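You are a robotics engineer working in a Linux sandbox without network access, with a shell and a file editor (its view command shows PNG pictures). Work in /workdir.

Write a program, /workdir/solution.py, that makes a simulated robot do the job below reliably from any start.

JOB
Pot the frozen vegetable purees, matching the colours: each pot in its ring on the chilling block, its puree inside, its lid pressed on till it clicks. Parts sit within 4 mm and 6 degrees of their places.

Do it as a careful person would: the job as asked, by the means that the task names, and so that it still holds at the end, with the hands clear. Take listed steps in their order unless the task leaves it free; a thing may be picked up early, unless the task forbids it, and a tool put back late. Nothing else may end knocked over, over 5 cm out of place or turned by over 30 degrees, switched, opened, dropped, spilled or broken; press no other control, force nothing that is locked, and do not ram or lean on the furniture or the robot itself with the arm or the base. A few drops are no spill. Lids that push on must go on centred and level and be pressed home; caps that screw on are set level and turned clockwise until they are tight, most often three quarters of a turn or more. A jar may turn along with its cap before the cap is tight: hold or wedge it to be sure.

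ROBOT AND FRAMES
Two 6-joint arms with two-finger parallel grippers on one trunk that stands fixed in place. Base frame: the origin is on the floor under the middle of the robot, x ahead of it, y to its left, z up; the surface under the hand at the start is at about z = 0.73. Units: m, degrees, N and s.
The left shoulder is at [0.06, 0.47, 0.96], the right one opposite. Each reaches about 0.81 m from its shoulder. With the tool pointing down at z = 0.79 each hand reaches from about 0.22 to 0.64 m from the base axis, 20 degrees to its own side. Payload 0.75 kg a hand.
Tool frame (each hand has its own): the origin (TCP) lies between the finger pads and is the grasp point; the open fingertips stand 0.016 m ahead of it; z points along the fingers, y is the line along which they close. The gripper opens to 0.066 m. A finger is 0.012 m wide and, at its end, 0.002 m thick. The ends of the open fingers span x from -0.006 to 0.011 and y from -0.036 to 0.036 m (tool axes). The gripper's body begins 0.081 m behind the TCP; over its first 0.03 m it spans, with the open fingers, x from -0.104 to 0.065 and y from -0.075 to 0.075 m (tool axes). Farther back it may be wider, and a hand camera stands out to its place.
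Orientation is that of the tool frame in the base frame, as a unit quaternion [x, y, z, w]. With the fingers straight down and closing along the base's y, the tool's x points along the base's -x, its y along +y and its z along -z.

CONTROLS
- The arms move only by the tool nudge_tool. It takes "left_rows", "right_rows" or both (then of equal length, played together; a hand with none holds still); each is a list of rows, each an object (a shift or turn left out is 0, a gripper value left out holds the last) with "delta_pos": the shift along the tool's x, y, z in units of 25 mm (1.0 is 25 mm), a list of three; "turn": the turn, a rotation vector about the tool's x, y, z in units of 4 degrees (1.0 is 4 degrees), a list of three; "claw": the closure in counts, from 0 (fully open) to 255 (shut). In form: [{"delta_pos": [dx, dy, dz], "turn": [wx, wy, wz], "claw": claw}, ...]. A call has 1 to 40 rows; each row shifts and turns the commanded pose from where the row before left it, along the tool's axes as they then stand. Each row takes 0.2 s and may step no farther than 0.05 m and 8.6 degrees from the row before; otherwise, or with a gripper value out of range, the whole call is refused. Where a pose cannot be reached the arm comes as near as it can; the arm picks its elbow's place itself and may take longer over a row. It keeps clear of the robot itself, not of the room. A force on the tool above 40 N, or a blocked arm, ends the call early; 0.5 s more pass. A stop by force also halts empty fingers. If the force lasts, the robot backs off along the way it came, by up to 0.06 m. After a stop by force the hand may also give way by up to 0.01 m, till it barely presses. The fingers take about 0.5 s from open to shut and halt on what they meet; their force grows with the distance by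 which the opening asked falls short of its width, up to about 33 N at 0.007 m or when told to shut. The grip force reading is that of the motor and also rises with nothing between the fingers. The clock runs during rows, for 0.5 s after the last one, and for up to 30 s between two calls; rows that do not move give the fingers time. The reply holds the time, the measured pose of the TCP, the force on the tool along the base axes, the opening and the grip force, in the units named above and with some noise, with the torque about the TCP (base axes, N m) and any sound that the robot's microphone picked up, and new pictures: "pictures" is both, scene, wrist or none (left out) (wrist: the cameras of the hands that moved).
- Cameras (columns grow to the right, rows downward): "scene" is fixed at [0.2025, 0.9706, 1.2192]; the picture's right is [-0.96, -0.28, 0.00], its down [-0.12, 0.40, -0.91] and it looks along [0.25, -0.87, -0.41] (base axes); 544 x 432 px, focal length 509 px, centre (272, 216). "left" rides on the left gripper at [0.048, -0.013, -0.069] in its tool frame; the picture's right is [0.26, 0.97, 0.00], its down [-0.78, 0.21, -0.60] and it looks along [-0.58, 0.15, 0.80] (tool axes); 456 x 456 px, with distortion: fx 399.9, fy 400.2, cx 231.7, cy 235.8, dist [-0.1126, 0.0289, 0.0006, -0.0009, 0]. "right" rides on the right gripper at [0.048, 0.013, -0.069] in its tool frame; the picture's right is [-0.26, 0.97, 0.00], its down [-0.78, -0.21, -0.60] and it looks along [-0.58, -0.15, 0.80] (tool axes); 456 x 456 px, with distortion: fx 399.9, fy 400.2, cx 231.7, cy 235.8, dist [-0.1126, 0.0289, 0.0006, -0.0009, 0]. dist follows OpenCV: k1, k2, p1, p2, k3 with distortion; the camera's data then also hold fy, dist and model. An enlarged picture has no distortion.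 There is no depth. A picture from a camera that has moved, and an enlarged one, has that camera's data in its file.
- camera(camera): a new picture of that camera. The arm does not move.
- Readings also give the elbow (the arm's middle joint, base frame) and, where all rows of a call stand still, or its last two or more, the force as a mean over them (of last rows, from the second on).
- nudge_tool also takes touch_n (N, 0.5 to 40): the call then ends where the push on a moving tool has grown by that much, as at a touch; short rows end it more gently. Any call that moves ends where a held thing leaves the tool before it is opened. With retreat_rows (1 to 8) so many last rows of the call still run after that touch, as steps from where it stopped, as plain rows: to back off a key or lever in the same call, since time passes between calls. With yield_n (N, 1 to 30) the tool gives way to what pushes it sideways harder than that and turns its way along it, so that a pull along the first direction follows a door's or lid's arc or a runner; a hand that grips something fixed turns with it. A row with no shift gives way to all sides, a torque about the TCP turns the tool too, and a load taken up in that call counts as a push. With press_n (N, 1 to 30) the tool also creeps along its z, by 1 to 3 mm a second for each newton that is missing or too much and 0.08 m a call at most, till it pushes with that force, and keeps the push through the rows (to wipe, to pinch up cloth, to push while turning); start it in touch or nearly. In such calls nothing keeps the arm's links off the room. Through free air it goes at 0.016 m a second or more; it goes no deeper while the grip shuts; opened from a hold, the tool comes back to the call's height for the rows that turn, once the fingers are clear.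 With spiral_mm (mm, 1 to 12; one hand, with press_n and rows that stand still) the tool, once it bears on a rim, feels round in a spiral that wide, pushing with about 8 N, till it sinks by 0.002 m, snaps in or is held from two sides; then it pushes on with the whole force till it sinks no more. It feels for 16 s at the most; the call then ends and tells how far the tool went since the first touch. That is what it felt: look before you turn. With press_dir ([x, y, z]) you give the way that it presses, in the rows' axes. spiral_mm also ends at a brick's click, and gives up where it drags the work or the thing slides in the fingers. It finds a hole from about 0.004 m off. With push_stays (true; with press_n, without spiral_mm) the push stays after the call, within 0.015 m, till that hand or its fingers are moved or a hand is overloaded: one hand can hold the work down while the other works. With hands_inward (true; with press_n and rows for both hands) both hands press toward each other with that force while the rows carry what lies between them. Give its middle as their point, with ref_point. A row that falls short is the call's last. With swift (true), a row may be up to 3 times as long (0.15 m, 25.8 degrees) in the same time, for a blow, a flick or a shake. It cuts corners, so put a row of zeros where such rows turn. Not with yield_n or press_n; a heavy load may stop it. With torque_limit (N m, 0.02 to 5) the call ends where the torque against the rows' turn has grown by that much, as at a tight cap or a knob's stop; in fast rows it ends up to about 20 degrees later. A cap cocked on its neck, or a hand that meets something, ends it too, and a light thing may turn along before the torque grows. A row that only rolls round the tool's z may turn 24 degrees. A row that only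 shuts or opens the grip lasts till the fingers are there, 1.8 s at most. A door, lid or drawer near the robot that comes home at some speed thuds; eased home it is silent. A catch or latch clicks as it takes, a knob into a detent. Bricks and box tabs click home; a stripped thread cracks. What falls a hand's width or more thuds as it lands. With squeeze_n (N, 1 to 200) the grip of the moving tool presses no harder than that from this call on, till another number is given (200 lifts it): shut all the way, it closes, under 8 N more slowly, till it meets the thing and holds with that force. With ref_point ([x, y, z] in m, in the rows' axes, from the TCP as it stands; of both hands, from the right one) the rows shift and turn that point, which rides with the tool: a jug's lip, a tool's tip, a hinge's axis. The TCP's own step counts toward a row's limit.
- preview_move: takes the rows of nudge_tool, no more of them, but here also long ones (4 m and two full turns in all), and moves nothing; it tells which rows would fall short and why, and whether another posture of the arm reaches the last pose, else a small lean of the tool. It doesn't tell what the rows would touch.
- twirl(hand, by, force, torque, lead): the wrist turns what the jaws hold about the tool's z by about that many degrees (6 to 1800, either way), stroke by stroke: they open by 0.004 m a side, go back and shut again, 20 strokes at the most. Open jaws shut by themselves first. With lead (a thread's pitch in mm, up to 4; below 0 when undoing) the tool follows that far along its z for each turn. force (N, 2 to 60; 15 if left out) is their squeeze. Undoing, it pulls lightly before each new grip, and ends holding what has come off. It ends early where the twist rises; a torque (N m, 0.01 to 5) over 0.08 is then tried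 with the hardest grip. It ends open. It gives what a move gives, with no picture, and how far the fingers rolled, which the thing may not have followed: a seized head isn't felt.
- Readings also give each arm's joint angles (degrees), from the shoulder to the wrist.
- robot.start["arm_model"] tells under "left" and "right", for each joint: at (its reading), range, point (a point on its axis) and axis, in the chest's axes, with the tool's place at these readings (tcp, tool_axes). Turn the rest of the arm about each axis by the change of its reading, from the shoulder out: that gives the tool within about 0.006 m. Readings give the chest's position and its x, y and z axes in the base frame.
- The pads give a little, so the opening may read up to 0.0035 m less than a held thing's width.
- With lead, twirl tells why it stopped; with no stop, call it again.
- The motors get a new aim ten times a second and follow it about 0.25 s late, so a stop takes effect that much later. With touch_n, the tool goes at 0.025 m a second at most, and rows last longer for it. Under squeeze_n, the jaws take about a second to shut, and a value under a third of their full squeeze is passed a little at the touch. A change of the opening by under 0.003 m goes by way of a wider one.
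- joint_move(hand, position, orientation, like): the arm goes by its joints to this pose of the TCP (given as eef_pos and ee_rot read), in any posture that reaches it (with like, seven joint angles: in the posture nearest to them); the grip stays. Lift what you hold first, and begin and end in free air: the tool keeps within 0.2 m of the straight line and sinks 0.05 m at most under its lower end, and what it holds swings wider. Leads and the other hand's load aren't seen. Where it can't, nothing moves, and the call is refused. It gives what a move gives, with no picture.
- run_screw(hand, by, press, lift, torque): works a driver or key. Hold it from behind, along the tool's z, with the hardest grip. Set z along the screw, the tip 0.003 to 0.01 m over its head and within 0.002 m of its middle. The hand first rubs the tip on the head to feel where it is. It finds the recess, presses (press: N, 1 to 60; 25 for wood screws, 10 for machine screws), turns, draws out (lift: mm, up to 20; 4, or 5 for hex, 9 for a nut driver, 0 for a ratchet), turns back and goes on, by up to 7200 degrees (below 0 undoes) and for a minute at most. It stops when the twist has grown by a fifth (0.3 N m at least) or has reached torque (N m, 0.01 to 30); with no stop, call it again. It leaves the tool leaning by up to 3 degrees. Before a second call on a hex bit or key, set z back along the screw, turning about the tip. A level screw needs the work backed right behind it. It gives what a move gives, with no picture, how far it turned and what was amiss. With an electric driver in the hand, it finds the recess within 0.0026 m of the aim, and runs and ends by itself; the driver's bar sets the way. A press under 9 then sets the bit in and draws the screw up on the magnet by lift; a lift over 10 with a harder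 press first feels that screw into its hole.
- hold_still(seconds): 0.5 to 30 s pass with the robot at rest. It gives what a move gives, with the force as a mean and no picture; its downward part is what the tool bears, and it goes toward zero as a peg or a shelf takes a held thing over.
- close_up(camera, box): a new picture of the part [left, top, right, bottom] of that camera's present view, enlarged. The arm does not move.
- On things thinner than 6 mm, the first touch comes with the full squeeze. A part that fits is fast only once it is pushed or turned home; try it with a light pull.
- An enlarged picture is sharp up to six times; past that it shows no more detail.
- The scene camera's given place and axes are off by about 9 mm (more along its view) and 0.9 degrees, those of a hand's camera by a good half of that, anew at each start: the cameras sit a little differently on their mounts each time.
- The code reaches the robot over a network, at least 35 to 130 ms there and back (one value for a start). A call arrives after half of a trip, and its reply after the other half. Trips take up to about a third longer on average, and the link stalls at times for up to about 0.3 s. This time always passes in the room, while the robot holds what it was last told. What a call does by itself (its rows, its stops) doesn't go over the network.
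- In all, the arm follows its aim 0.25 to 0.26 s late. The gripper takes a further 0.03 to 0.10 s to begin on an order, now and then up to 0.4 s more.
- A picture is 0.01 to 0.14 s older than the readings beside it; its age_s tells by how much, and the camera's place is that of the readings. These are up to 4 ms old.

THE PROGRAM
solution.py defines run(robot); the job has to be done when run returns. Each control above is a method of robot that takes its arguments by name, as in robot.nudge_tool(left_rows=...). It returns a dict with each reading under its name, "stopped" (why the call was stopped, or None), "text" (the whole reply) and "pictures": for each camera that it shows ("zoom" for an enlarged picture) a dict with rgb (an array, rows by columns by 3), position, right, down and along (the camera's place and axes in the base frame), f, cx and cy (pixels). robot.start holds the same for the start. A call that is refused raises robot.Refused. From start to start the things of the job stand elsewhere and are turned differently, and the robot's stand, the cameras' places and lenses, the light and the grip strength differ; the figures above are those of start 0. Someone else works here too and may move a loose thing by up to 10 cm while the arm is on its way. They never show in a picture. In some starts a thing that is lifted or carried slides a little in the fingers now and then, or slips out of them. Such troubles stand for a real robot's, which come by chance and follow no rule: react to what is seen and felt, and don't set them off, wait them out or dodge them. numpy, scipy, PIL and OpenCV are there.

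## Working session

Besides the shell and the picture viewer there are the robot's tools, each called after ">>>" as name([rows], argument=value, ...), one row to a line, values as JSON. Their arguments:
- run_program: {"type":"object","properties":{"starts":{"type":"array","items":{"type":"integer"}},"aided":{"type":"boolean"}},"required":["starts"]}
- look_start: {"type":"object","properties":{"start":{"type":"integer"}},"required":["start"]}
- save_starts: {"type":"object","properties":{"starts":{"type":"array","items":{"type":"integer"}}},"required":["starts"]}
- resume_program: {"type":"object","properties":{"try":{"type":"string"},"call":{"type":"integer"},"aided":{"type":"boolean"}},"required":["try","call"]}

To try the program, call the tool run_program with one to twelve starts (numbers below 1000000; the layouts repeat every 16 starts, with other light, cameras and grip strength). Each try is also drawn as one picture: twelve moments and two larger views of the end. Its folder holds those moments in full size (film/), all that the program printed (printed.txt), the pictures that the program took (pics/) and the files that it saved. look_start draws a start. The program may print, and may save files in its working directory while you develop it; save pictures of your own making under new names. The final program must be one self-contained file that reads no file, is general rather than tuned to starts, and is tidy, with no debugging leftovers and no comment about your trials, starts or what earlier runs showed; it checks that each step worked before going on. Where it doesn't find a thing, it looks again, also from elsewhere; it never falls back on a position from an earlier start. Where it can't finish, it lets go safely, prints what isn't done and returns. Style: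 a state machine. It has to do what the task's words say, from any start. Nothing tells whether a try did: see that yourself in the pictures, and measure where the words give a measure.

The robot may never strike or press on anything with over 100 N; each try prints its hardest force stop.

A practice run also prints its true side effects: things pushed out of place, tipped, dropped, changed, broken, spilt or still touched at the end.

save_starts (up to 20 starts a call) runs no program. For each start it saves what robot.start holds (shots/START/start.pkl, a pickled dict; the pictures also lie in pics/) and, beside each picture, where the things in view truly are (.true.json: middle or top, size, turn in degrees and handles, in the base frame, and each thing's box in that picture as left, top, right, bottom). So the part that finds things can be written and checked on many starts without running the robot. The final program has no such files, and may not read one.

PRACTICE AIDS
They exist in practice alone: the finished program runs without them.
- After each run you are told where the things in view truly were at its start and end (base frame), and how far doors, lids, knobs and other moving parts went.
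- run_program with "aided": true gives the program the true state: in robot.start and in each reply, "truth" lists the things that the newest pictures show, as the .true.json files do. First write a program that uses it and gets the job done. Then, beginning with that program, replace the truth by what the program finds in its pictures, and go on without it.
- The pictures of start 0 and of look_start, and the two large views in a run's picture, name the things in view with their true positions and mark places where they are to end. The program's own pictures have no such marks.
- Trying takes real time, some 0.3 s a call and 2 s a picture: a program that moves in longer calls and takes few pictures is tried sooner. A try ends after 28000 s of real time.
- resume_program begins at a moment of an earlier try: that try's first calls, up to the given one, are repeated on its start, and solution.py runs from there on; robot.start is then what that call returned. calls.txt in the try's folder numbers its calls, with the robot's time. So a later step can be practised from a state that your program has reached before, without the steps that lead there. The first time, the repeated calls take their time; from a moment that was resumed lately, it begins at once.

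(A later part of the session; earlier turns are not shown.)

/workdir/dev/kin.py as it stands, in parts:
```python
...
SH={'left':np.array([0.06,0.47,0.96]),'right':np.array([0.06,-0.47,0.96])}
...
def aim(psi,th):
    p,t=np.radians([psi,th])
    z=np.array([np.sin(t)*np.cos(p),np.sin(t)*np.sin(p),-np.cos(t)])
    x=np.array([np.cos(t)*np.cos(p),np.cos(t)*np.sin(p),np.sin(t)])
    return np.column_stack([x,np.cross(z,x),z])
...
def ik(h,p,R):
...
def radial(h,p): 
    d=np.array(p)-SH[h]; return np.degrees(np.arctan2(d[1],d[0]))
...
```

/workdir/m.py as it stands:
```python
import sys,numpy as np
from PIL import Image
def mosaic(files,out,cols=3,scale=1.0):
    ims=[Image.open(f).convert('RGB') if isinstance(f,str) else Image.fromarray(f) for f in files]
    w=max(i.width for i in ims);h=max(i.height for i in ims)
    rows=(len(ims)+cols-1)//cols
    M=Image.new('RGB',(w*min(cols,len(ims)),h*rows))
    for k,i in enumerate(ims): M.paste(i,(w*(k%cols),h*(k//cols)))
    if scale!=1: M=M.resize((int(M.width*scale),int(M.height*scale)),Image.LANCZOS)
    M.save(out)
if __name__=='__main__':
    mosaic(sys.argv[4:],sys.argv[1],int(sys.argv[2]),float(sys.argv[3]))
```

View /workdir/v/a.png

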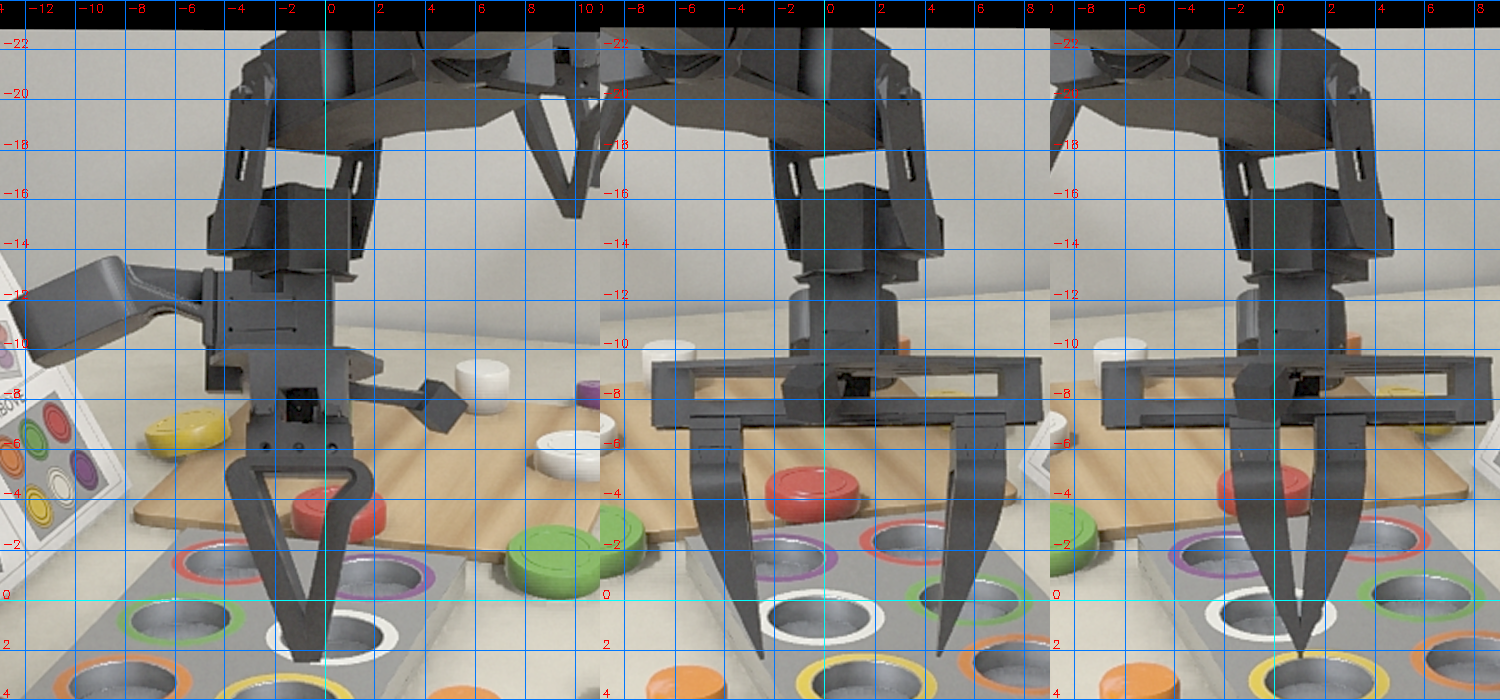

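```bash
cd /workdir; cat > dev/pnp.py <<'E'
import pickle,numpy as np,cv2,sys
from kin import *
from scipy.optimize import least_squares
from scipy.ndimage import map_coordinates
np.set_printoptions(precision=2,suppress=True,linewidth=200)
def proj(c,P):
    x=P[...,0]/P[...,2];y=P[...,1]/P[...,2];k1,k2,p1,p2,k3=c.get('dist',[0]*5);r=x*x+y*y;r=np.minimum(r,1.5);f=1+r*(k1+r*(k2+r*k3))
    return np.stack([c['cx']+c['f']*(x*f+2*p1*x*y+p2*(r+2*x*x)),c['cy']+c.get('fy',c['f'])*(y*f+p1*(r+2*y*y)+2*p2*x*y)],-1)
def camR(c):
    u,_,v=np.linalg.svd(np.column_stack([c['right'],c['down'],c['along']]));return u@v
COL=['red','green','orange','purple','white','yellow']
def rings(b):
    cx,cy,yaw=b;a=np.radians(yaw);Rz=np.array([[np.cos(a),-np.sin(a)],[np.sin(a),np.cos(a)]])
    L=np.array([[.08,.04],[0,.04],[-.08,.04],[.08,-.04],[0,-.04],[-.08,-.04]])
    return np.column_stack([L@Rz.T+[cx,cy],np.full(6,.75)])
def fit(c,b,ro=0.034,free_r=False,draw=None):
    img=cv2.GaussianBlur(c['rgb'].astype('f4'),(0,0),0.8);R0=camR(c);p0=c['position']
    hsv=cv2.cvtColor(img/255,cv2.COLOR_RGB2HSV)
    dark=cv2.dilate((img.max(2)<48).astype('u1'),np.ones((7,7)))
    H=hsv[...,0];Sa=hsv[...,1]
    m={'red':((H<12)|(H>345))&(Sa>.5),'green':(H>75)&(H<150)&(Sa>.3),'orange':(H>12)&(H<32)&(Sa>.62),'purple':(H>265)&(H<335)&(Sa>.3),'yellow':(H>36)&(H<60)&(Sa>.42)}
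    C=rings(b);t=np.linspace(0,2*np.pi,90,endpoint=False);U=np.column_stack([np.cos(t),np.sin(t),0*t])
    def P(x,r):
        R=Rot.from_rotvec(x[3:6]).as_matrix()@R0
        return proj(c,((C[:,None]+r*U)-p0-x[:3])@R)
    best=(-1,)
    sm={k:cv2.GaussianBlur(v.astype('f4'),(0,0),2) for k,v in m.items()}
    for rz in np.radians([-4,-2,0,2,4]):
      for dz in (-0.01,0,0.01):
        for dx in np.arange(-.03,.031,.003):
          for dy in np.arange(-.03,.031,.003):
            x=np.array([dx,dy,dz,0,0,rz]);uv=P(x,0.030)[:,::3].round().astype(int);s=0
            for i,k in enumerate(COL):
                if k in sm:
                    q=uv[i];ok=(q>=0).all(1)&(q<456).all(1);s+=sm[k][q[ok,1],q[ok,0]].sum()
            if s>best[0]: best=(s,x)
    x=np.append(best[1],ro)
    ch=img/(img.sum(2,keepdims=True)+20)*400
    F=np.dstack([ch,img.mean(2)*0.5])
    for w in (8,5,3,2):
        a=P(x,x[6]).reshape(-1,2);n=P(x,x[6]+1e-4).reshape(-1,2)-a;n/=np.linalg.norm(n,axis=1,keepdims=True)
        s=np.arange(-w-1,w+1.01,0.5);q=a[:,None]+s[None,:,None]*n[:,None]
        ok=((q>2)&(q<453)).all((1,2))&(map_coordinates(dark,[q[...,1],q[...,0]],order=0).max(1)==0)
        v=np.stack([map_coordinates(F[...,k],[q[...,1],q[...,0]],order=1) for k in range(4)],-1)
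        g=np.linalg.norm(v[:,2:]-v[:,:-2],axis=2);j=g[:,1:-1].argmax(1)+1;I=np.arange(len(j))
        d=s[j+1]+0.25*(g[I,j-1]-g[I,j+1])/(g[I,j-1]-2*g[I,j]+g[I,j+1]-1e-9)
        ok&=(g[I,j]>3)&(abs(d)<w)
        e=a+d[:,None]*n
        res=lambda x:np.append(((P(x,x[6]).reshape(-1,2)-e)*n).sum(1)[ok],(x[6]-ro)*(1 if free_r else 1e6))
        sol=least_squares(res,x,loss='cauchy',f_scale=0.4,x_scale=[1e-3]*3+[1e-2]*3+[1e-3]);x=sol.x
    return x,np.median(abs(sol.fun)),ok.sum()
if __name__=='__main__':
    log=pickle.load(open('/workdir/runs/004_start0/log.pkl','rb'))
    for tag,r in log:
        if tag[1]=='view':
            h=tag[0];c=r['pictures'][h];x,rms,n=fit(c,(0.53,0,-90),free_r=True)
            p=np.array(r[h+'_eef_pos']);Rt=Rot.from_quat(r[h+'_ee_rot']).as_matrix();E=Rot.from_rotvec(x[3:6])
            dt=c['position']+x[:3]+E.apply(p-c['position'])-p
            print(h,np.array(r[h+'_joint angles']).round(),'tcp',dt*1000,'rot',np.degrees(x[3:6]),'tool',Rt.T@dt*1000,np.degrees(Rt.T@x[3:6]),'r %.2f'%(x[6]*1000),'%.2f'%rms,n)
E
cd dev; python3 pnp.py
cat > fric.py <<'E'
import pickle,numpy as np
from kin import *
np.set_printoptions(precision=2,suppress=True,linewidth=200)
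log=pickle.load(open('/workdir/runs/004_start0/log.pkl','rb'))
pose=lambda r,h:(np.array(r[h+'_eef_pos']),Rot.from_quat(r[h+'_ee_rot']).as_matrix())
cmd=None;prev=None;k=0
for tag,r in log:
    if tag=='jm':
        h='left' if cmd is None else 'right';sg=1 if h=='left' else -1
        P=np.array([0.45,0.15*sg,0.92]);cmd=(P,aim(radial(h,P)+20*sg,30));k=0
    elif cmd is None or 'time' not in r: continue
    elif tag=='step':
        p0,R0=pose(prev,h);d=np.zeros(3);d[k//10]=0.002 if k%10<5 else -0.002;k+=1
        cmd=(cmd[0]+cmd[1]@R0.T@d,cmd[1])
    elif tag!='hold':
        p0,R0=pose(prev,h);cmd=(cmd[0]+cmd[1]@R0.T@(tag[2]-p0),cmd[1]@R0.T@tag[3])
    q=ik(h,*pose(r,h));qc=ik(h,*cmd);I=[0,1,3,4,5,6]
    if h=='left': print(str(tag if isinstance(tag,str) else tag[1]).ljust(5),'meas-cmd',(q-qc)[I],'moved',(q-qp)[I] if prev and tag!='jm' else '')
    prev=r;qp=q
E
python3 fric.py
```

```text
left [  50.   35.    0.   71.  -22.   42. -143.] tcp [ 6.28  5.75 -8.08] rot [ 2.6   0.03 -0.71] tool [-2.17 -7.88  8.43] [ 1.46 -1.12  1.96] r 33.06 0.34 472
left [  50.   41.    0.   73.  -26.   34. -139.] tcp [ 4.71  4.43 -6.21] rot [ 2.84 -0.27 -0.99] tool [-1.91 -6.03  6.35] [ 1.54 -1.    2.4 ] r 33.13 0.30 355
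left [  50.   46.    0.   75.  -30.   29. -132.] tcp [ 4.67  4.32 -4.19] rot [ 2.51 -0.38 -1.31] tool [-0.5  -5.88  4.8 ] [ 1.21 -0.71  2.49] r 33.08 0.32 180
left [  46.   56.    0.   46.  -16.   43. -153.] tcp [-3.44  3.44 -5.43] rot [ 3.58 -2.3  -0.21] tool [-6.97 -1.47  1.54] [3.25 0.4  2.72] r 33.36 0.28 290
left [  46.   61.    0.   47.  -19.   36. -151.] tcp [-0.2   4.64 -5.48] rot [ 2.24 -0.16 -0.84] tool [-5.26 -3.98  2.85] [ 1.09 -0.92  1.93] r 33.15 0.19 183
left [  44.   40.    0.   73.   -8.   49. -158.] tcp [ 3.66  1.79 -3.49] rot [ 4.07 -0.76 -0.92] tool [ 1.15 -3.24  4.12] [ 3.44 -1.15  2.2 ] r 33.50 0.13 175
left [  44.   43.    0.   75.   -8.   42. -158.] tcp [ 2.87  4.39 -6.11] rot [ 2.02 -1.   -1.29] tool [-1.68 -5.29  5.84] [ 1.63 -0.05  2.02] r 32.72 0.18 157
left [  50.   43.    0.   75.  -32.   49. -110.] tcp [ 5.16  3.05 -3.73] rot [ 2.84 -0.83 -0.54] tool [ 2.76 -2.7   5.91] [2.18 0.97 1.82] r 32.76 0.15 176
left [  53.   51.    0.   58.  -18.   38. -150.] tcp [ 6.76  5.69 -6.  ] rot [ 2.98  0.37 -0.4 ] tool [-1.65 -8.51  6.23] [ 1.57 -1.98  1.67] r 33.50 0.25 260
left [  50.   49.    0.   53.   -2.   74. -164.] tcp [12.36 -7.68 16.78] rot [ 3.73 -0.4   6.11] tool [ 15.67  -0.64 -15.73] [ 3.73 -1.79 -5.86] r 37.59 0.12 61
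left [  49.   41.    0.   73.  -24.   35. -140.] tcp [ 4.57  4.11 -6.3 ] rot [ 2.94 -0.28 -1.03] tool [-1.78 -5.71  6.45] [ 1.64 -1.01  2.47] r 33.14 0.31 358
right [  49.   35.    0.   70.  -21.   43. -144.] tcp [  0.96   7.15 -10.35] rot [ 1.92  0.6  -0.37] tool [-3.03 -6.11 10.62] [1.39 0.24 1.47] r 33.03 0.34 447
right [  49.   41.    0.   73.  -26.   34. -139.] tcp [-2.68  9.01 -9.37] rot [ 2.    0.3  -0.12] tool [-4.5  -9.25  8.38] [1.49 0.59 1.25] r 33.20 0.41 383
right [  50.   46.    0.   75.  -31.   29. -132.] tcp [-6.07 11.91 -7.55] rot [ 0.73 -1.2   0.  ] tool [ -4.83 -13.39   5.76] [0.13 1.4  0.1 ] r 33.45 0.24 207
right [  46.   56.    0.   46.  -16.   43. -153.] tcp [-11.33   8.63  -8.78] rot [ 0.72 -2.95 -0.86] tool [-10.13 -12.89   3.37] [-1.1   2.95  0.24] r 33.35 0.24 283
right [  46.   61.    0.   48.  -19.   36. -150.] tcp [-9.28  9.35 -7.33] rot [ 0.99 -1.38 -0.46] tool [ -7.48 -12.64   3.4 ] [-0.13  1.69  0.49] r 33.37 0.15 189
right [  44.   40.    0.   72.   -7.   50. -159.] tcp [ -9.4    5.2  -12.79] rot [ 1.75 -4.29 -0.92] tool [-9.85 -8.86 10.16] [-0.63  4.62  0.76] r 32.47 0.15 172
right [  44.   42.    0.   75.   -9.   42. -158.] tcp [-4.94  8.95 -7.28] rot [ 0.12 -1.34 -0.74] tool [ -2.9  -10.2    6.71] [-0.74  1.24  0.5 ] r 33.51 0.09 149
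right [  50.   42.    0.   74.  -31.   50. -110.] tcp [ 2.3  11.64 -7.03] rot [2.12 1.58 0.5 ] tool [ -1.91 -11.84   6.82] [ 2.02 -1.69  0.53] r 33.32 0.26 199
right [  53.   52.    0.   58.  -18.   38. -150.] tcp [-3.15  6.02 -8.08] rot [ 1.88  0.71 -0.57] tool [-4.06 -6.78  7.01] [1.25 0.48 1.61] r 33.53 0.18 193
right [  49.   50.    0.   52.   -1.   74. -164.] tcp [-2.29  4.66 -7.55] rot [-0.87 -1.12 -2.07] tool [ 0.15 -5.15  7.57] [-1.49  0.45  1.97] r 33.52 0.10 54
right [  49.   41.    0.   74.  -25.   34. -140.] tcp [-2.95  8.93 -9.12] rot [ 1.91  0.12 -0.22] tool [-4.4  -9.33  8.08] [1.3  0.72 1.22] r 33.24 0.44 373
jm    meas-cmd [-0.31  1.79 -0.01  0.23  0.31  0.19] moved 
      meas-cmd [-0.29  1.78  0.01  0.48  0.53 -0.03] moved [ 0.33 -1.82  0.06  0.   -0.11 -0.4 ]
view  meas-cmd [-0.16  0.48  0.91  0.26  0.41  0.48] moved [  5.57  17.96 -29.06  -1.61   4.87  -1.1 ]
view  meas-cmd [ 0.17  0.56  0.05  0.13  0.2  -0.28] moved [ 0.04  6.09  1.9  -3.98 -7.85  4.02]
view  meas-cmd [ 0.13  0.61  0.05  0.29  0.2  -0.34] moved [-0.31  4.82  2.33 -4.49 -5.38  6.36]
view  meas-cmd [ 0.21  1.09 -0.01  0.07  0.83  0.21] moved [ -3.54  10.46 -29.33  13.78  14.5  -20.27]
view  meas-cmd [ 0.32  0.84  0.33  0.33  0.52 -0.43] moved [ 0.01  4.66  1.62 -2.23 -7.2   2.19]
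view  meas-cmd [ 0.43  2.1   0.2  -0.21 -0.11  0.64] moved [ -1.63 -21.01  25.14  10.83  12.67  -7.52]
view  meas-cmd [0.24 0.52 0.18 0.37 0.12 0.02] moved [-0.31  2.76  1.97 -0.13 -6.47 -0.03]
view  meas-cmd [-0.15  1.36  1.    0.05 -0.1  -0.32] moved [  5.73  -0.02   0.22 -24.15   6.93  48.71]
view  meas-cmd [-0.19  0.65  1.17 -0.29  0.05  0.48] moved [  3.22   8.06 -17.04  13.92 -11.65 -40.59]
view  meas-cmd [ 0.36  2.02  1.22 -0.26 -0.36  0.49] moved [ -3.4   -1.47  -4.55  16.68  36.06 -13.87]
view  meas-cmd [ 0.13  2.12  0.08  0.46  0.3  -0.6 ] moved [ -0.31  -8.51  20.   -22.86 -39.16  24.32]
step  meas-cmd [ 0.3   1.89  0.42  0.41  0.53 -0.28] moved [-0.    0.02 -0.14  0.23  0.37 -0.11]
step  meas-cmd [ 0.27  1.6   0.9   0.25  0.36 -0.04] moved [-0.2  -0.04 -0.    0.13 -0.02 -0.17]
step  meas-cmd [0.32 1.3  0.88 0.22 0.35 0.09] moved [-0.11 -0.04 -0.51  0.25  0.14 -0.29]
step  meas-cmd [0.41 1.04 0.81 0.06 0.33 0.37] moved [-0.08  0.   -0.57  0.12  0.13 -0.14]
step  meas-cmd [0.37 0.77 0.79 0.19 0.4  0.16] moved [-0.21 -0.   -0.52  0.41  0.22 -0.62]
step  meas-cmd [ 0.2   1.06  0.23  0.49  0.59 -0.28] moved [-0.    0.02 -0.06  0.02  0.03 -0.03]
step  meas-cmd [-0.04  1.31 -0.28  0.73  0.62 -0.86] moved [-0.07 -0.02 -0.02 -0.04 -0.11 -0.17]
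step  meas-cmd [-0.1   1.63 -0.39  0.38  0.78 -0.44] moved [ 0.1   0.07  0.39 -0.63  0.01  0.84]
step  meas-cmd [-0.29  1.85  0.01  0.28  0.48 -0.39] moved [-0.02 -0.04  0.88 -0.38 -0.44  0.46]
step  meas-cmd [-0.25  2.11 -0.02  0.22  0.42 -0.39] moved [ 0.21  0.01  0.45 -0.34 -0.2   0.42]
step  meas-cmd [-0.08  2.3  -0.13  0.21  0.51 -0.2 ] moved [ 0.02 -0.1   0.44 -0.04 -0.21  0.16]
step  meas-cmd [ 0.05  2.25  0.02  0.28  0.48 -0.36] moved [-0.02 -0.34  0.69  0.04 -0.32 -0.19]
step  meas-cmd [ 0.21  2.24 -0.07  0.11  0.54 -0.23] moved [ 0.01 -0.3   0.45 -0.2  -0.22  0.1 ]
step  meas-cmd [ 0.37  2.32 -0.14  0.08  0.5  -0.04] moved [ 0.01 -0.2   0.46 -0.06 -0.32  0.16]
step  meas-cmd [ 0.43  2.29 -0.01  0.13  0.34 -0.08] moved [-0.08 -0.31  0.66  0.03 -0.45 -0.08]
step  meas-cmd [ 0.27  1.97  0.57  0.11  0.04 -0.13] moved [-0.01 -0.04  0.05  0.01 -0.02 -0.01]
step  meas-cmd [ 0.1   1.67  1.02  0.24  0.16 -0.4 ] moved [-0.02 -0.02 -0.09  0.16  0.4  -0.23]
step  meas-cmd [-0.02  1.43  1.1   0.18  0.22 -0.27] moved [ 0.02  0.05 -0.46 -0.03  0.35  0.16]
step  meas-cmd [-0.17  1.09  1.05  0.09  0.26 -0.18] moved [-0.01 -0.05 -0.59 -0.06  0.33  0.12]
step  meas-cmd [-0.31  0.78  1.16  0.1   0.13 -0.35] moved [ 0.01 -0.02 -0.44  0.05  0.17 -0.14]
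step  meas-cmd [-0.3   0.95  1.1   0.    0.09 -0.11] moved [ 0.    0.   -0.16  0.07  0.19  0.04]
step  meas-cmd [-0.26  1.12  0.86 -0.    0.28  0.24] moved [ 0.04 -0.01 -0.34  0.16  0.44  0.15]
step  meas-cmd [-0.24  1.36  0.64  0.13  0.55  0.27] moved [ 0.03  0.07 -0.33  0.29  0.51 -0.16]
step  meas-cmd [-0.22  1.51  0.74  0.08  0.48  0.27] moved [ 0.02 -0.01  0.01  0.1   0.18 -0.18]
step  meas-cmd [-0.24  1.66  0.85  0.18  0.45  0.11] moved [-0.02 -0.02  0.    0.26  0.22 -0.35]
step  meas-cmd [-0.23  1.44  0.77  0.31  0.57 -0.03] moved [ 0.01 -0.04  0.01 -0.02 -0.12  0.04]
step  meas-cmd [-0.24  1.3   0.53  0.5   0.56 -0.36] moved [-0.01  0.03 -0.14  0.03 -0.25 -0.13]
step  meas-cmd [-0.19  1.09  0.56  0.12  0.46 -0.23] moved [ 0.04 -0.04  0.13 -0.53 -0.35  0.32]
step  meas-cmd [-0.19  0.93  0.51 -0.01  0.24 -0.15] moved [ 0.01  0.01  0.05 -0.29 -0.46  0.28]
step  meas-cmd [-0.18  0.78  0.39  0.16  0.5  -0.35] moved [ 0.01  0.01 -0.03  0.    0.01  0.  ]
hold  meas-cmd [-0.15  0.83  0.34  0.13  0.51 -0.3 ] moved [ 0.03  0.05 -0.05 -0.03  0.01  0.05]
park  meas-cmd [ 0.28  1.36 -0.35  0.36  0.27 -0.23] moved [-21.97 -45.49  58.3   -1.33  -5.39   6.88]
```

```bash
cd /workdir; cat > dev/exp.py <<'E'
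import numpy as np, pickle
from kin import *
np.set_printoptions(precision=2,suppress=True,linewidth=200)
class X:
    def __init__(s,robot):
        s.robot=robot;s.r=robot.start;s.log=[('start',robot.start)];s.cmd={h:s.pose(h) for h in SH}
    def rec(s,tag,r):
        s.log.append((tag,r))
        if 'time' in r:s.r=r
        return r
    def pose(s,h): return np.array(s.r[h+'_eef_pos']),Rot.from_quat(s.r[h+'_ee_rot']).as_matrix()
    def jm(s,h,p,R):
        p=np.array(p,float);s.cmd[h]=(p,R)
        return s.rec((h,'jm',p,R),s.robot.joint_move(hand=h,position=list(p),orientation=list(Rot.from_matrix(R).as_quat()),like=list(ik(h,p,R))))
    def goto(s,h,p,R,pic='none',claw=None,tag='',wait=1,**k):
        p0,R0=s.cmd[h];R0=Rot.from_matrix(R0);p=np.array(p,float)
        d=p-p0; w=(R0.inv()*Rot.from_matrix(R)).as_rotvec()
        n=int(max(np.linalg.norm(d)/0.03,np.degrees(np.linalg.norm(w))/7,0))+1
        rows=[]
        for i in range(n):
            Ri=R0*Rot.from_rotvec(w*i/n)
            rows.append({'delta_pos':list(Ri.inv().apply(d/n)/0.025),'turn':list(np.degrees(w/n)/4)})
            if claw is not None: rows[-1]['claw']=claw
        s.cmd[h]=(p,R)
        return s.rec((h,tag,p,R),s.robot.nudge_tool(**{h+'_rows':rows+[{}]*wait},pictures=pic,**k))
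    def zoom(s,p,size,tag='zoom'):
        c=s.robot.start['pictures']['scene'];d=np.array(p)-c['position'];z=d@c['along']
        u=c['cx']+c['f']*(d@c['right'])/z;v=c['cy']+c['f']*(d@c['down'])/z;k=c['f']*size/z
        box=[max(0,int(u-k*1.26)),max(0,int(v-k)),min(544,int(u+k*1.26)),min(432,int(v+k))]
        return s.rec(('scene',tag,p),s.robot.close_up(camera='scene',box=box))
    def save(s): pickle.dump(s.log,open('log.pkl','wb'))
E
cat > solution.py <<'E'
import sys; sys.path.insert(0,'/workdir/dev')
from exp import *
def run(robot):
    x=X(robot)
    T={t['name']:t for t in robot.start['truth']} if isinstance(robot.start['truth'],list) else {t['name']:t for t in robot.start['truth']['things']}
    for h,sg in (('left',1),('right',-1)):
        P=np.array([0.45,0.35*sg,0.92]);x.jm(h,P,aim(radial(h,P)+20*sg,30))
    for h,sg in (('left',1),('right',-1)):
        P=np.array([0.40,0.55*sg,0.86]);R=aim(radial(h,P)+20*sg,30)
        for c in (0,30,60,100,140):
            x.goto(h,P,R,'wrist',claw=c,tag='finger',wait=4)
        P[2]=0.92;x.goto(h,P,R,claw=0)
        for n,t in T.items():
            p=np.array(t['centre'])
            if n=='chilling block' or p[1]*sg<0 or np.hypot(*(p-SH[h])[:2])>0.66 or np.hypot(*(p-SH[h])[:2])<0.38 or not any(k in n for k in ('white','potato','red','orange pot','carrot','purple')): continue
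            psi=radial(h,p)+20*sg;R=aim(psi,32);f=np.array([np.cos(np.radians(psi)),np.sin(np.radians(psi)),0])
            x.goto(h,p+[0,0,0.12],R)
            x.goto(h,p+[0,0,0.07]-0.05*f,R,'wrist',tag=n)
            x.goto(h,p+[0,0,0.045],R,'wrist',tag=n)
            x.goto(h,p+[0,0,0.12],R)
        P=np.array([0.40,0.35*sg,1.02]);x.goto(h,P,aim(radial(h,P)+20*sg,30))
    for n in ('red pot lid','white freezer pot','frozen pumpkin puree'):
        x.zoom(T[n]['centre'],0.05)
    x.zoom(np.array(T['chilling block']['centre'])+[0,0.08,0],0.07)
    x.save()
E
```

```text
(no output)
```

>>> run_program(starts=[8,2,4], aided=true)

```text
start 8: the program ran to its end; ended at 73 s after 44 calls; force stops 0; side effects: none; picture: runs/005_start8/film.png
truly, at the start (base frame, m): chilling block middle [0.448, -0.003, 0.74], turned 99.0 degrees; orange freezer pot middle [0.376, 0.389, 0.758], turned 96.0 degrees; frozen carrot puree middle [0.647, -0.374, 0.754], turned -7.0 degrees; green freezer pot middle [0.693, 0.361, 0.756], turned 158.0 degrees; frozen pea puree middle [0.45, -0.332, 0.754], turned 21.0 degrees; red freezer pot middle [0.421, 0.507, 0.752], turned -140.0 degrees; frozen tomato puree middle [0.319, 0.224, 0.745], turned -73.0 degrees; yellow freezer pot middle [0.775, 0.436, 0.752], turned -67.0 degrees; frozen pumpkin puree middle [0.601, 0.519, 0.745], turned 92.0 degrees; white freezer pot middle [0.523, 0.509, 0.752], turned -9.0 degrees; frozen potato puree middle [0.29, -0.154, 0.745], turned -156.0 degrees; purple freezer pot middle [0.518, 0.41, 0.761], turned 109.0 degrees; frozen beetroot puree middle [0.61, 0.287, 0.754], turned 29.0 degrees; orange pot lid middle [0.547, -0.354, 0.747], turned 81.0 degrees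; green pot lid middle [0.612, -0.024, 0.738], turned 58.0 degrees; red pot lid middle [0.612, 0.111, 0.738], turned -107.0 degrees
truly, at the end (base frame, m): chilling block middle [0.448, -0.003, 0.74], turned 99.0 degrees; orange freezer pot middle [0.376, 0.389, 0.758], turned 96.0 degrees; frozen carrot puree middle [0.647, -0.374, 0.754], turned -7.0 degrees; green freezer pot middle [0.693, 0.361, 0.756], turned 158.0 degrees; frozen pea puree middle [0.454, -0.397, 0.754], turned 26.0 degrees; red freezer pot middle [0.421, 0.507, 0.752], turned -140.0 degrees; frozen tomato puree middle [0.319, 0.224, 0.745], turned -73.0 degrees; yellow freezer pot middle [0.775, 0.436, 0.752], turned -67.0 degrees; frozen pumpkin puree middle [0.601, 0.519, 0.745], turned 92.0 degrees; white freezer pot middle [0.523, 0.509, 0.752], turned -9.0 degrees; frozen potato puree middle [0.29, -0.154, 0.745], turned -156.0 degrees; purple freezer pot middle [0.518, 0.41, 0.761], turned 109.0 degrees; frozen beetroot puree middle [0.61, 0.287, 0.754], turned 29.0 degrees; orange pot lid middle [0.547, -0.354, 0.747], turned 81.0 degrees; green pot lid middle [0.612, -0.024, 0.738], turned 58.0 degrees; red pot lid middle [0.612, 0.111, 0.738], turned -107.0 degrees

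start 2: the program ran to its end; ended at 76 s after 44 calls; force stops 0; side effects: none; picture: runs/005_start2/film.png
truly, at the start (base frame, m): chilling block middle [0.555, 0.015, 0.74], turned -88.0 degrees; orange freezer pot middle [0.246, 0.306, 0.752], turned -13.0 degrees; frozen carrot puree middle [0.402, 0.035, 0.745], turned 12.0 degrees; green freezer pot middle [0.624, 0.52, 0.752], turned -95.0 degrees; frozen pea puree middle [0.338, -0.462, 0.745], turned 58.0 degrees; red freezer pot middle [0.514, 0.274, 0.761], turned 104.0 degrees; frozen tomato puree middle [0.637, 0.239, 0.754], turned 87.0 degrees; yellow freezer pot middle [0.639, 0.314, 0.761], turned 79.0 degrees; frozen pumpkin puree middle [0.519, 0.483, 0.745], turned 123.0 degrees; white freezer pot middle [0.748, 0.347, 0.752], turned -129.0 degrees; frozen potato puree middle [0.334, 0.02, 0.745], turned 21.0 degrees; purple freezer pot middle [0.368, 0.214, 0.756], turned -124.0 degrees; frozen beetroot puree middle [0.434, 0.414, 0.754], turned 97.0 degrees; orange pot lid middle [0.632, -0.557, 0.738], turned 91.0 degrees; green pot lid middle [0.399, -0.152, 0.743], turned 44.0 degrees; red pot lid middle [0.653, -0.405, 0.747], turned -114.0 degrees
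truly, at the end (base frame, m): chilling block middle [0.555, 0.015, 0.74], turned -88.0 degrees; orange freezer pot middle [0.246, 0.306, 0.752], turned -13.0 degrees; frozen carrot puree middle [0.402, 0.035, 0.745], turned 12.0 degrees; green freezer pot middle [0.624, 0.52, 0.752], turned -95.0 degrees; frozen pea puree middle [0.338, -0.462, 0.745], turned 58.0 degrees; red freezer pot middle [0.514, 0.274, 0.761], turned 104.0 degrees; frozen tomato puree middle [0.637, 0.239, 0.754], turned 87.0 degrees; yellow freezer pot middle [0.639, 0.314, 0.761], turned 79.0 degrees; frozen pumpkin puree middle [0.519, 0.483, 0.745], turned 123.0 degrees; white freezer pot middle [0.748, 0.347, 0.752], turned -129.0 degrees; frozen potato puree middle [0.334, 0.02, 0.745], turned 21.0 degrees; purple freezer pot middle [0.368, 0.214, 0.756], turned -124.0 degrees; frozen beetroot puree middle [0.434, 0.414, 0.754], turned 97.0 degrees; orange pot lid middle [0.632, -0.557, 0.738], turned 91.0 degrees; green pot lid middle [0.399, -0.152, 0.743], turned 44.0 degrees; red pot lid middle [0.653, -0.405, 0.747], turned -114.0 degrees

start 4: the program ran to its end; ended at 62 s after 36 calls; force stops 0; side effects: none; picture: runs/005_start4/film.png
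truly, at the start (base frame, m): chilling block middle [0.546, -0.009, 0.74], turned -96.0 degrees; orange freezer pot middle [0.713, 0.427, 0.752], turned -134.0 degrees; frozen carrot puree middle [0.44, -0.246, 0.754], turned 107.0 degrees; green freezer pot middle [0.608, 0.334, 0.761], turned -23.0 degrees; frozen pea puree middle [0.362, -0.128, 0.745], turned -83.0 degrees; red freezer pot middle [0.301, 0.38, 0.752], turned 88.0 degrees; frozen tomato puree middle [0.566, 0.515, 0.745], turned 140.0 degrees; yellow freezer pot middle [0.474, 0.254, 0.761], turned 76.0 degrees; frozen pumpkin puree middle [0.491, 0.334, 0.754], turned 70.0 degrees; white freezer pot middle [0.352, 0.298, 0.757], turned -39.0 degrees; frozen potato puree middle [0.408, -0.489, 0.745], turned -62.0 degrees; purple freezer pot middle [0.453, 0.419, 0.761], turned 79.0 degrees; frozen beetroot puree middle [0.37, -0.012, 0.745], turned -87.0 degrees; orange pot lid middle [0.621, -0.515, 0.738], turned 81.0 degrees; green pot lid middle [0.337, -0.252, 0.738], turned 45.0 degrees; red pot lid middle [0.621, -0.248, 0.747], turned -61.0 degrees
truly, at the end (base frame, m): chilling block middle [0.546, -0.009, 0.74], turned -96.0 degrees; orange freezer pot middle [0.713, 0.427, 0.752], turned -134.0 degrees; frozen carrot puree middle [0.44, -0.246, 0.754], turned 107.0 degrees; green freezer pot middle [0.608, 0.334, 0.761], turned -23.0 degrees; frozen pea puree middle [0.362, -0.128, 0.745], turned -83.0 degrees; red freezer pot middle [0.301, 0.38, 0.752], turned 88.0 degrees; frozen tomato puree middle [0.566, 0.515, 0.745], turned 140.0 degrees; yellow freezer pot middle [0.474, 0.254, 0.761], turned 76.0 degrees; frozen pumpkin puree middle [0.491, 0.334, 0.754], turned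 70.0 degrees; white freezer pot middle [0.352, 0.298, 0.757], turned -39.0 degrees; frozen potato puree middle [0.408, -0.489, 0.745], turned -62.0 degrees; purple freezer pot middle [0.474, 0.397, 0.761], turned 85.0 degrees; frozen beetroot puree middle [0.37, -0.012, 0.745], turned -87.0 degrees; orange pot lid middle [0.621, -0.515, 0.738], turned 81.0 degrees; green pot lid middle [0.337, -0.252, 0.738], turned 45.0 degrees; red pot lid middle [0.621, -0.248, 0.747], turned -61.0 degrees
```

```bash
cd /workdir; ls -d runs/*; python3 - <<'E'
import pickle,glob,sys
from m import mosaic
Z=[];W=[]
for d in sorted(glob.glob('runs/*'))[-3:]:
    log=pickle.load(open(d+'/log.pkl','rb'))
    Z+=[r['pictures']['zoom']['rgb'] for t,r in log if t[1]=='zoom']
    W.append([r['pictures'][t[0]]['rgb'] for t,r in log[1:] if t[1] not in('zoom','finger','jm','')])
    print(d,[(t[1],) for t,r in log[1:] if t[1] not in('zoom','finger','jm','')][::2])
mosaic(Z[:8],'v/a.png',4,0.75)
mosaic(W[0][:12],'v/b.png',4,0.85)
E
```

```text
runs/002_start1
runs/003_start0
runs/004_start0
runs/005_start2
runs/005_start4
runs/005_start8
runs/005_start2 [('frozen carrot puree',), ('red freezer pot',), ('frozen potato puree',), ('purple freezer pot',), ('orange pot lid',), ('red pot lid',)]
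runs/005_start4 [('purple freezer pot',), ('frozen carrot puree',), ('orange pot lid',), ('red pot lid',)]
runs/005_start8 [('white freezer pot',), ('purple freezer pot',), ('red pot lid',), ('frozen carrot puree',), ('frozen potato puree',), ('orange pot lid',)]
```

View /workdir/v/a.png

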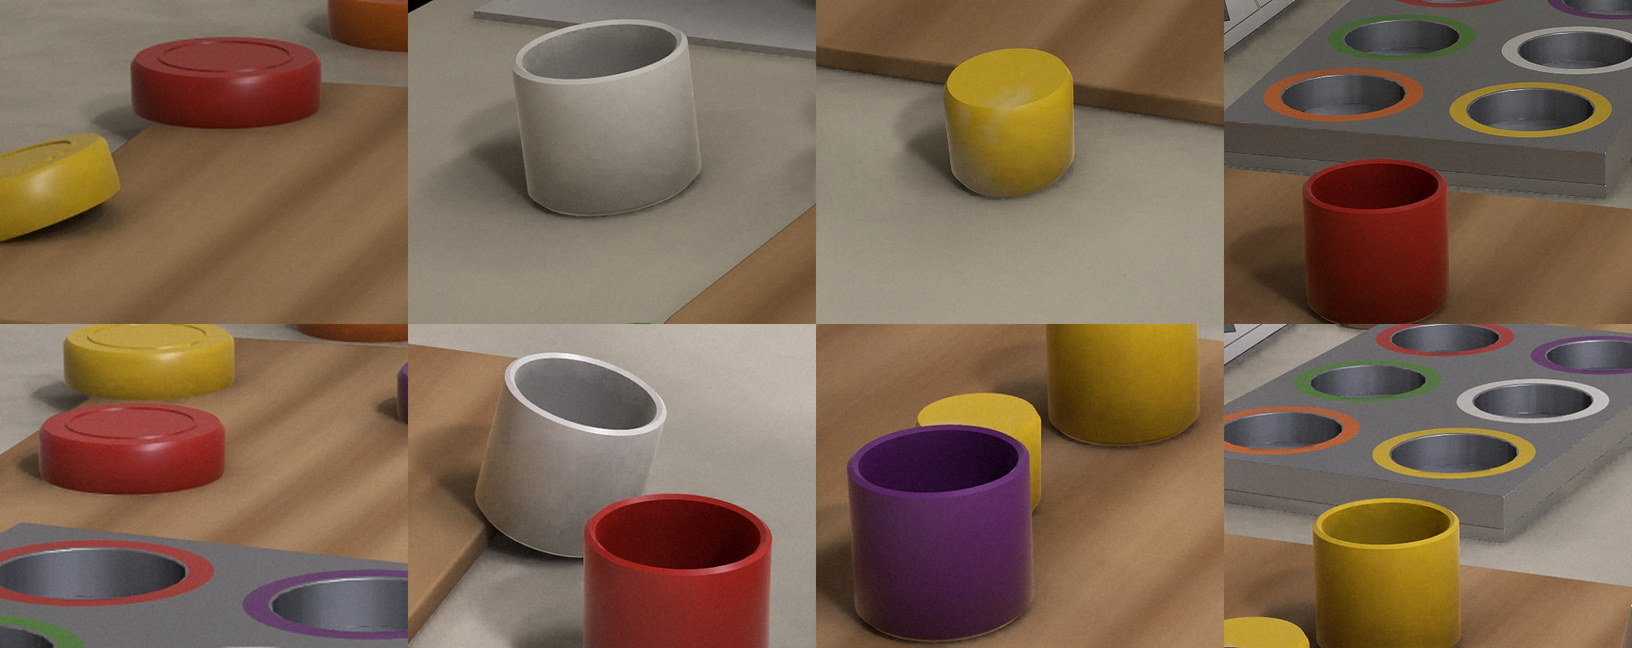

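View /workdir/v/b.png

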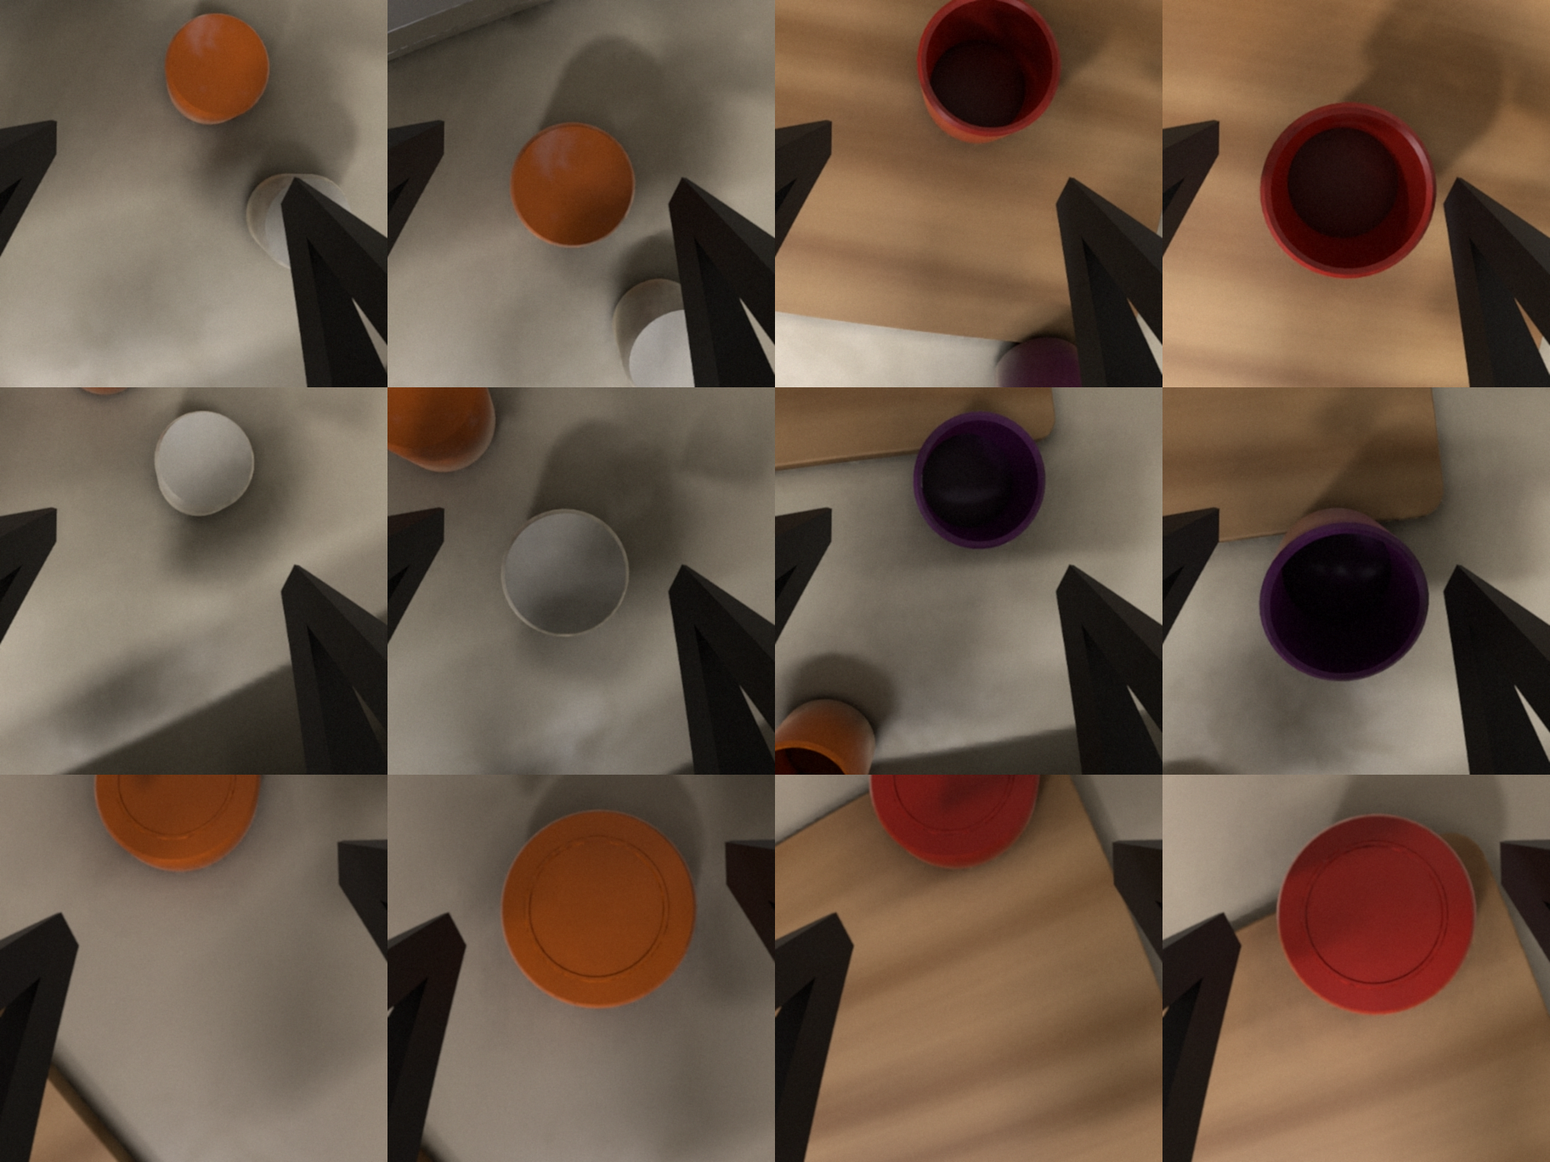

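```bash
cd /workdir; python3 - <<'E'
import pickle,glob,sys,numpy as np
from m import mosaic
log=pickle.load(open('runs/005_start8/log.pkl','rb'))
F=[(255*(r['pictures'][t[0]]['rgb']/255)**0.6).astype('u1') for t,r in log[1:] if t[1]=='finger']
print([r[t[0]+'_opening'] for t,r in log[1:] if t[1]=='finger'])
mosaic([F[i] for i in (0,2,4,5,7,9)],'v/a.png',3,1)
for s in range(16):
    st=pickle.load(open(f'shots/{s}/start.pkl','rb'))
    sys.path.insert(0,'dev')
    from pnp import *
    o=[]
    for h in ('left','right'):
        c=st['pictures'][h];R=Rot.from_quat(st[h+'_ee_rot']).as_matrix()
        o+=[R.T@(c['position']-st[h+'_eef_pos'])*1000,R.T@c['along']*100,c['f'],c['cx'],c['dist'][0]]
    if s<5: print(s,*o)
E
```

```text
[0.0659, 0.0579, 0.0499, 0.04, 0.0301, 0.0659, 0.0579, 0.0499, 0.04, 0.0301]
0 [ 46.61 -12.27 -70.21] [-57.54  15.12  80.38] 399.9 231.7 -0.1126 [ 47.47  12.57 -69.16] [-57.72 -15.49  80.17] 399.9 231.7 -0.1126
1 [ 47.54 -13.32 -70.  ] [-57.68  15.19  80.26] 399.9 231.7 -0.1126 [ 41.46  10.7  -59.86] [-57.76 -15.3   80.18] 399.9 231.7 -0.1126
2 [ 47.77 -12.11 -69.82] [-57.81  15.32  80.15] 399.9 231.7 -0.1126 [ 47.81  12.84 -69.26] [-57.8  -15.27  80.17] 399.9 231.7 -0.1126
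3 [ 47.77 -13.3  -69.8 ] [-57.7   15.12  80.25] 399.9 231.7 -0.1126 [ 47.73  12.37 -69.54] [-57.71 -15.36  80.2 ] 399.9 231.7 -0.1126
4 [ 47.05 -12.58 -69.46] [-57.7   15.34  80.23] 399.9 231.7 -0.1126 [ 47.72  12.52 -69.32] [-57.57 -15.14  80.35] 399.9 231.7 -0.1126
```

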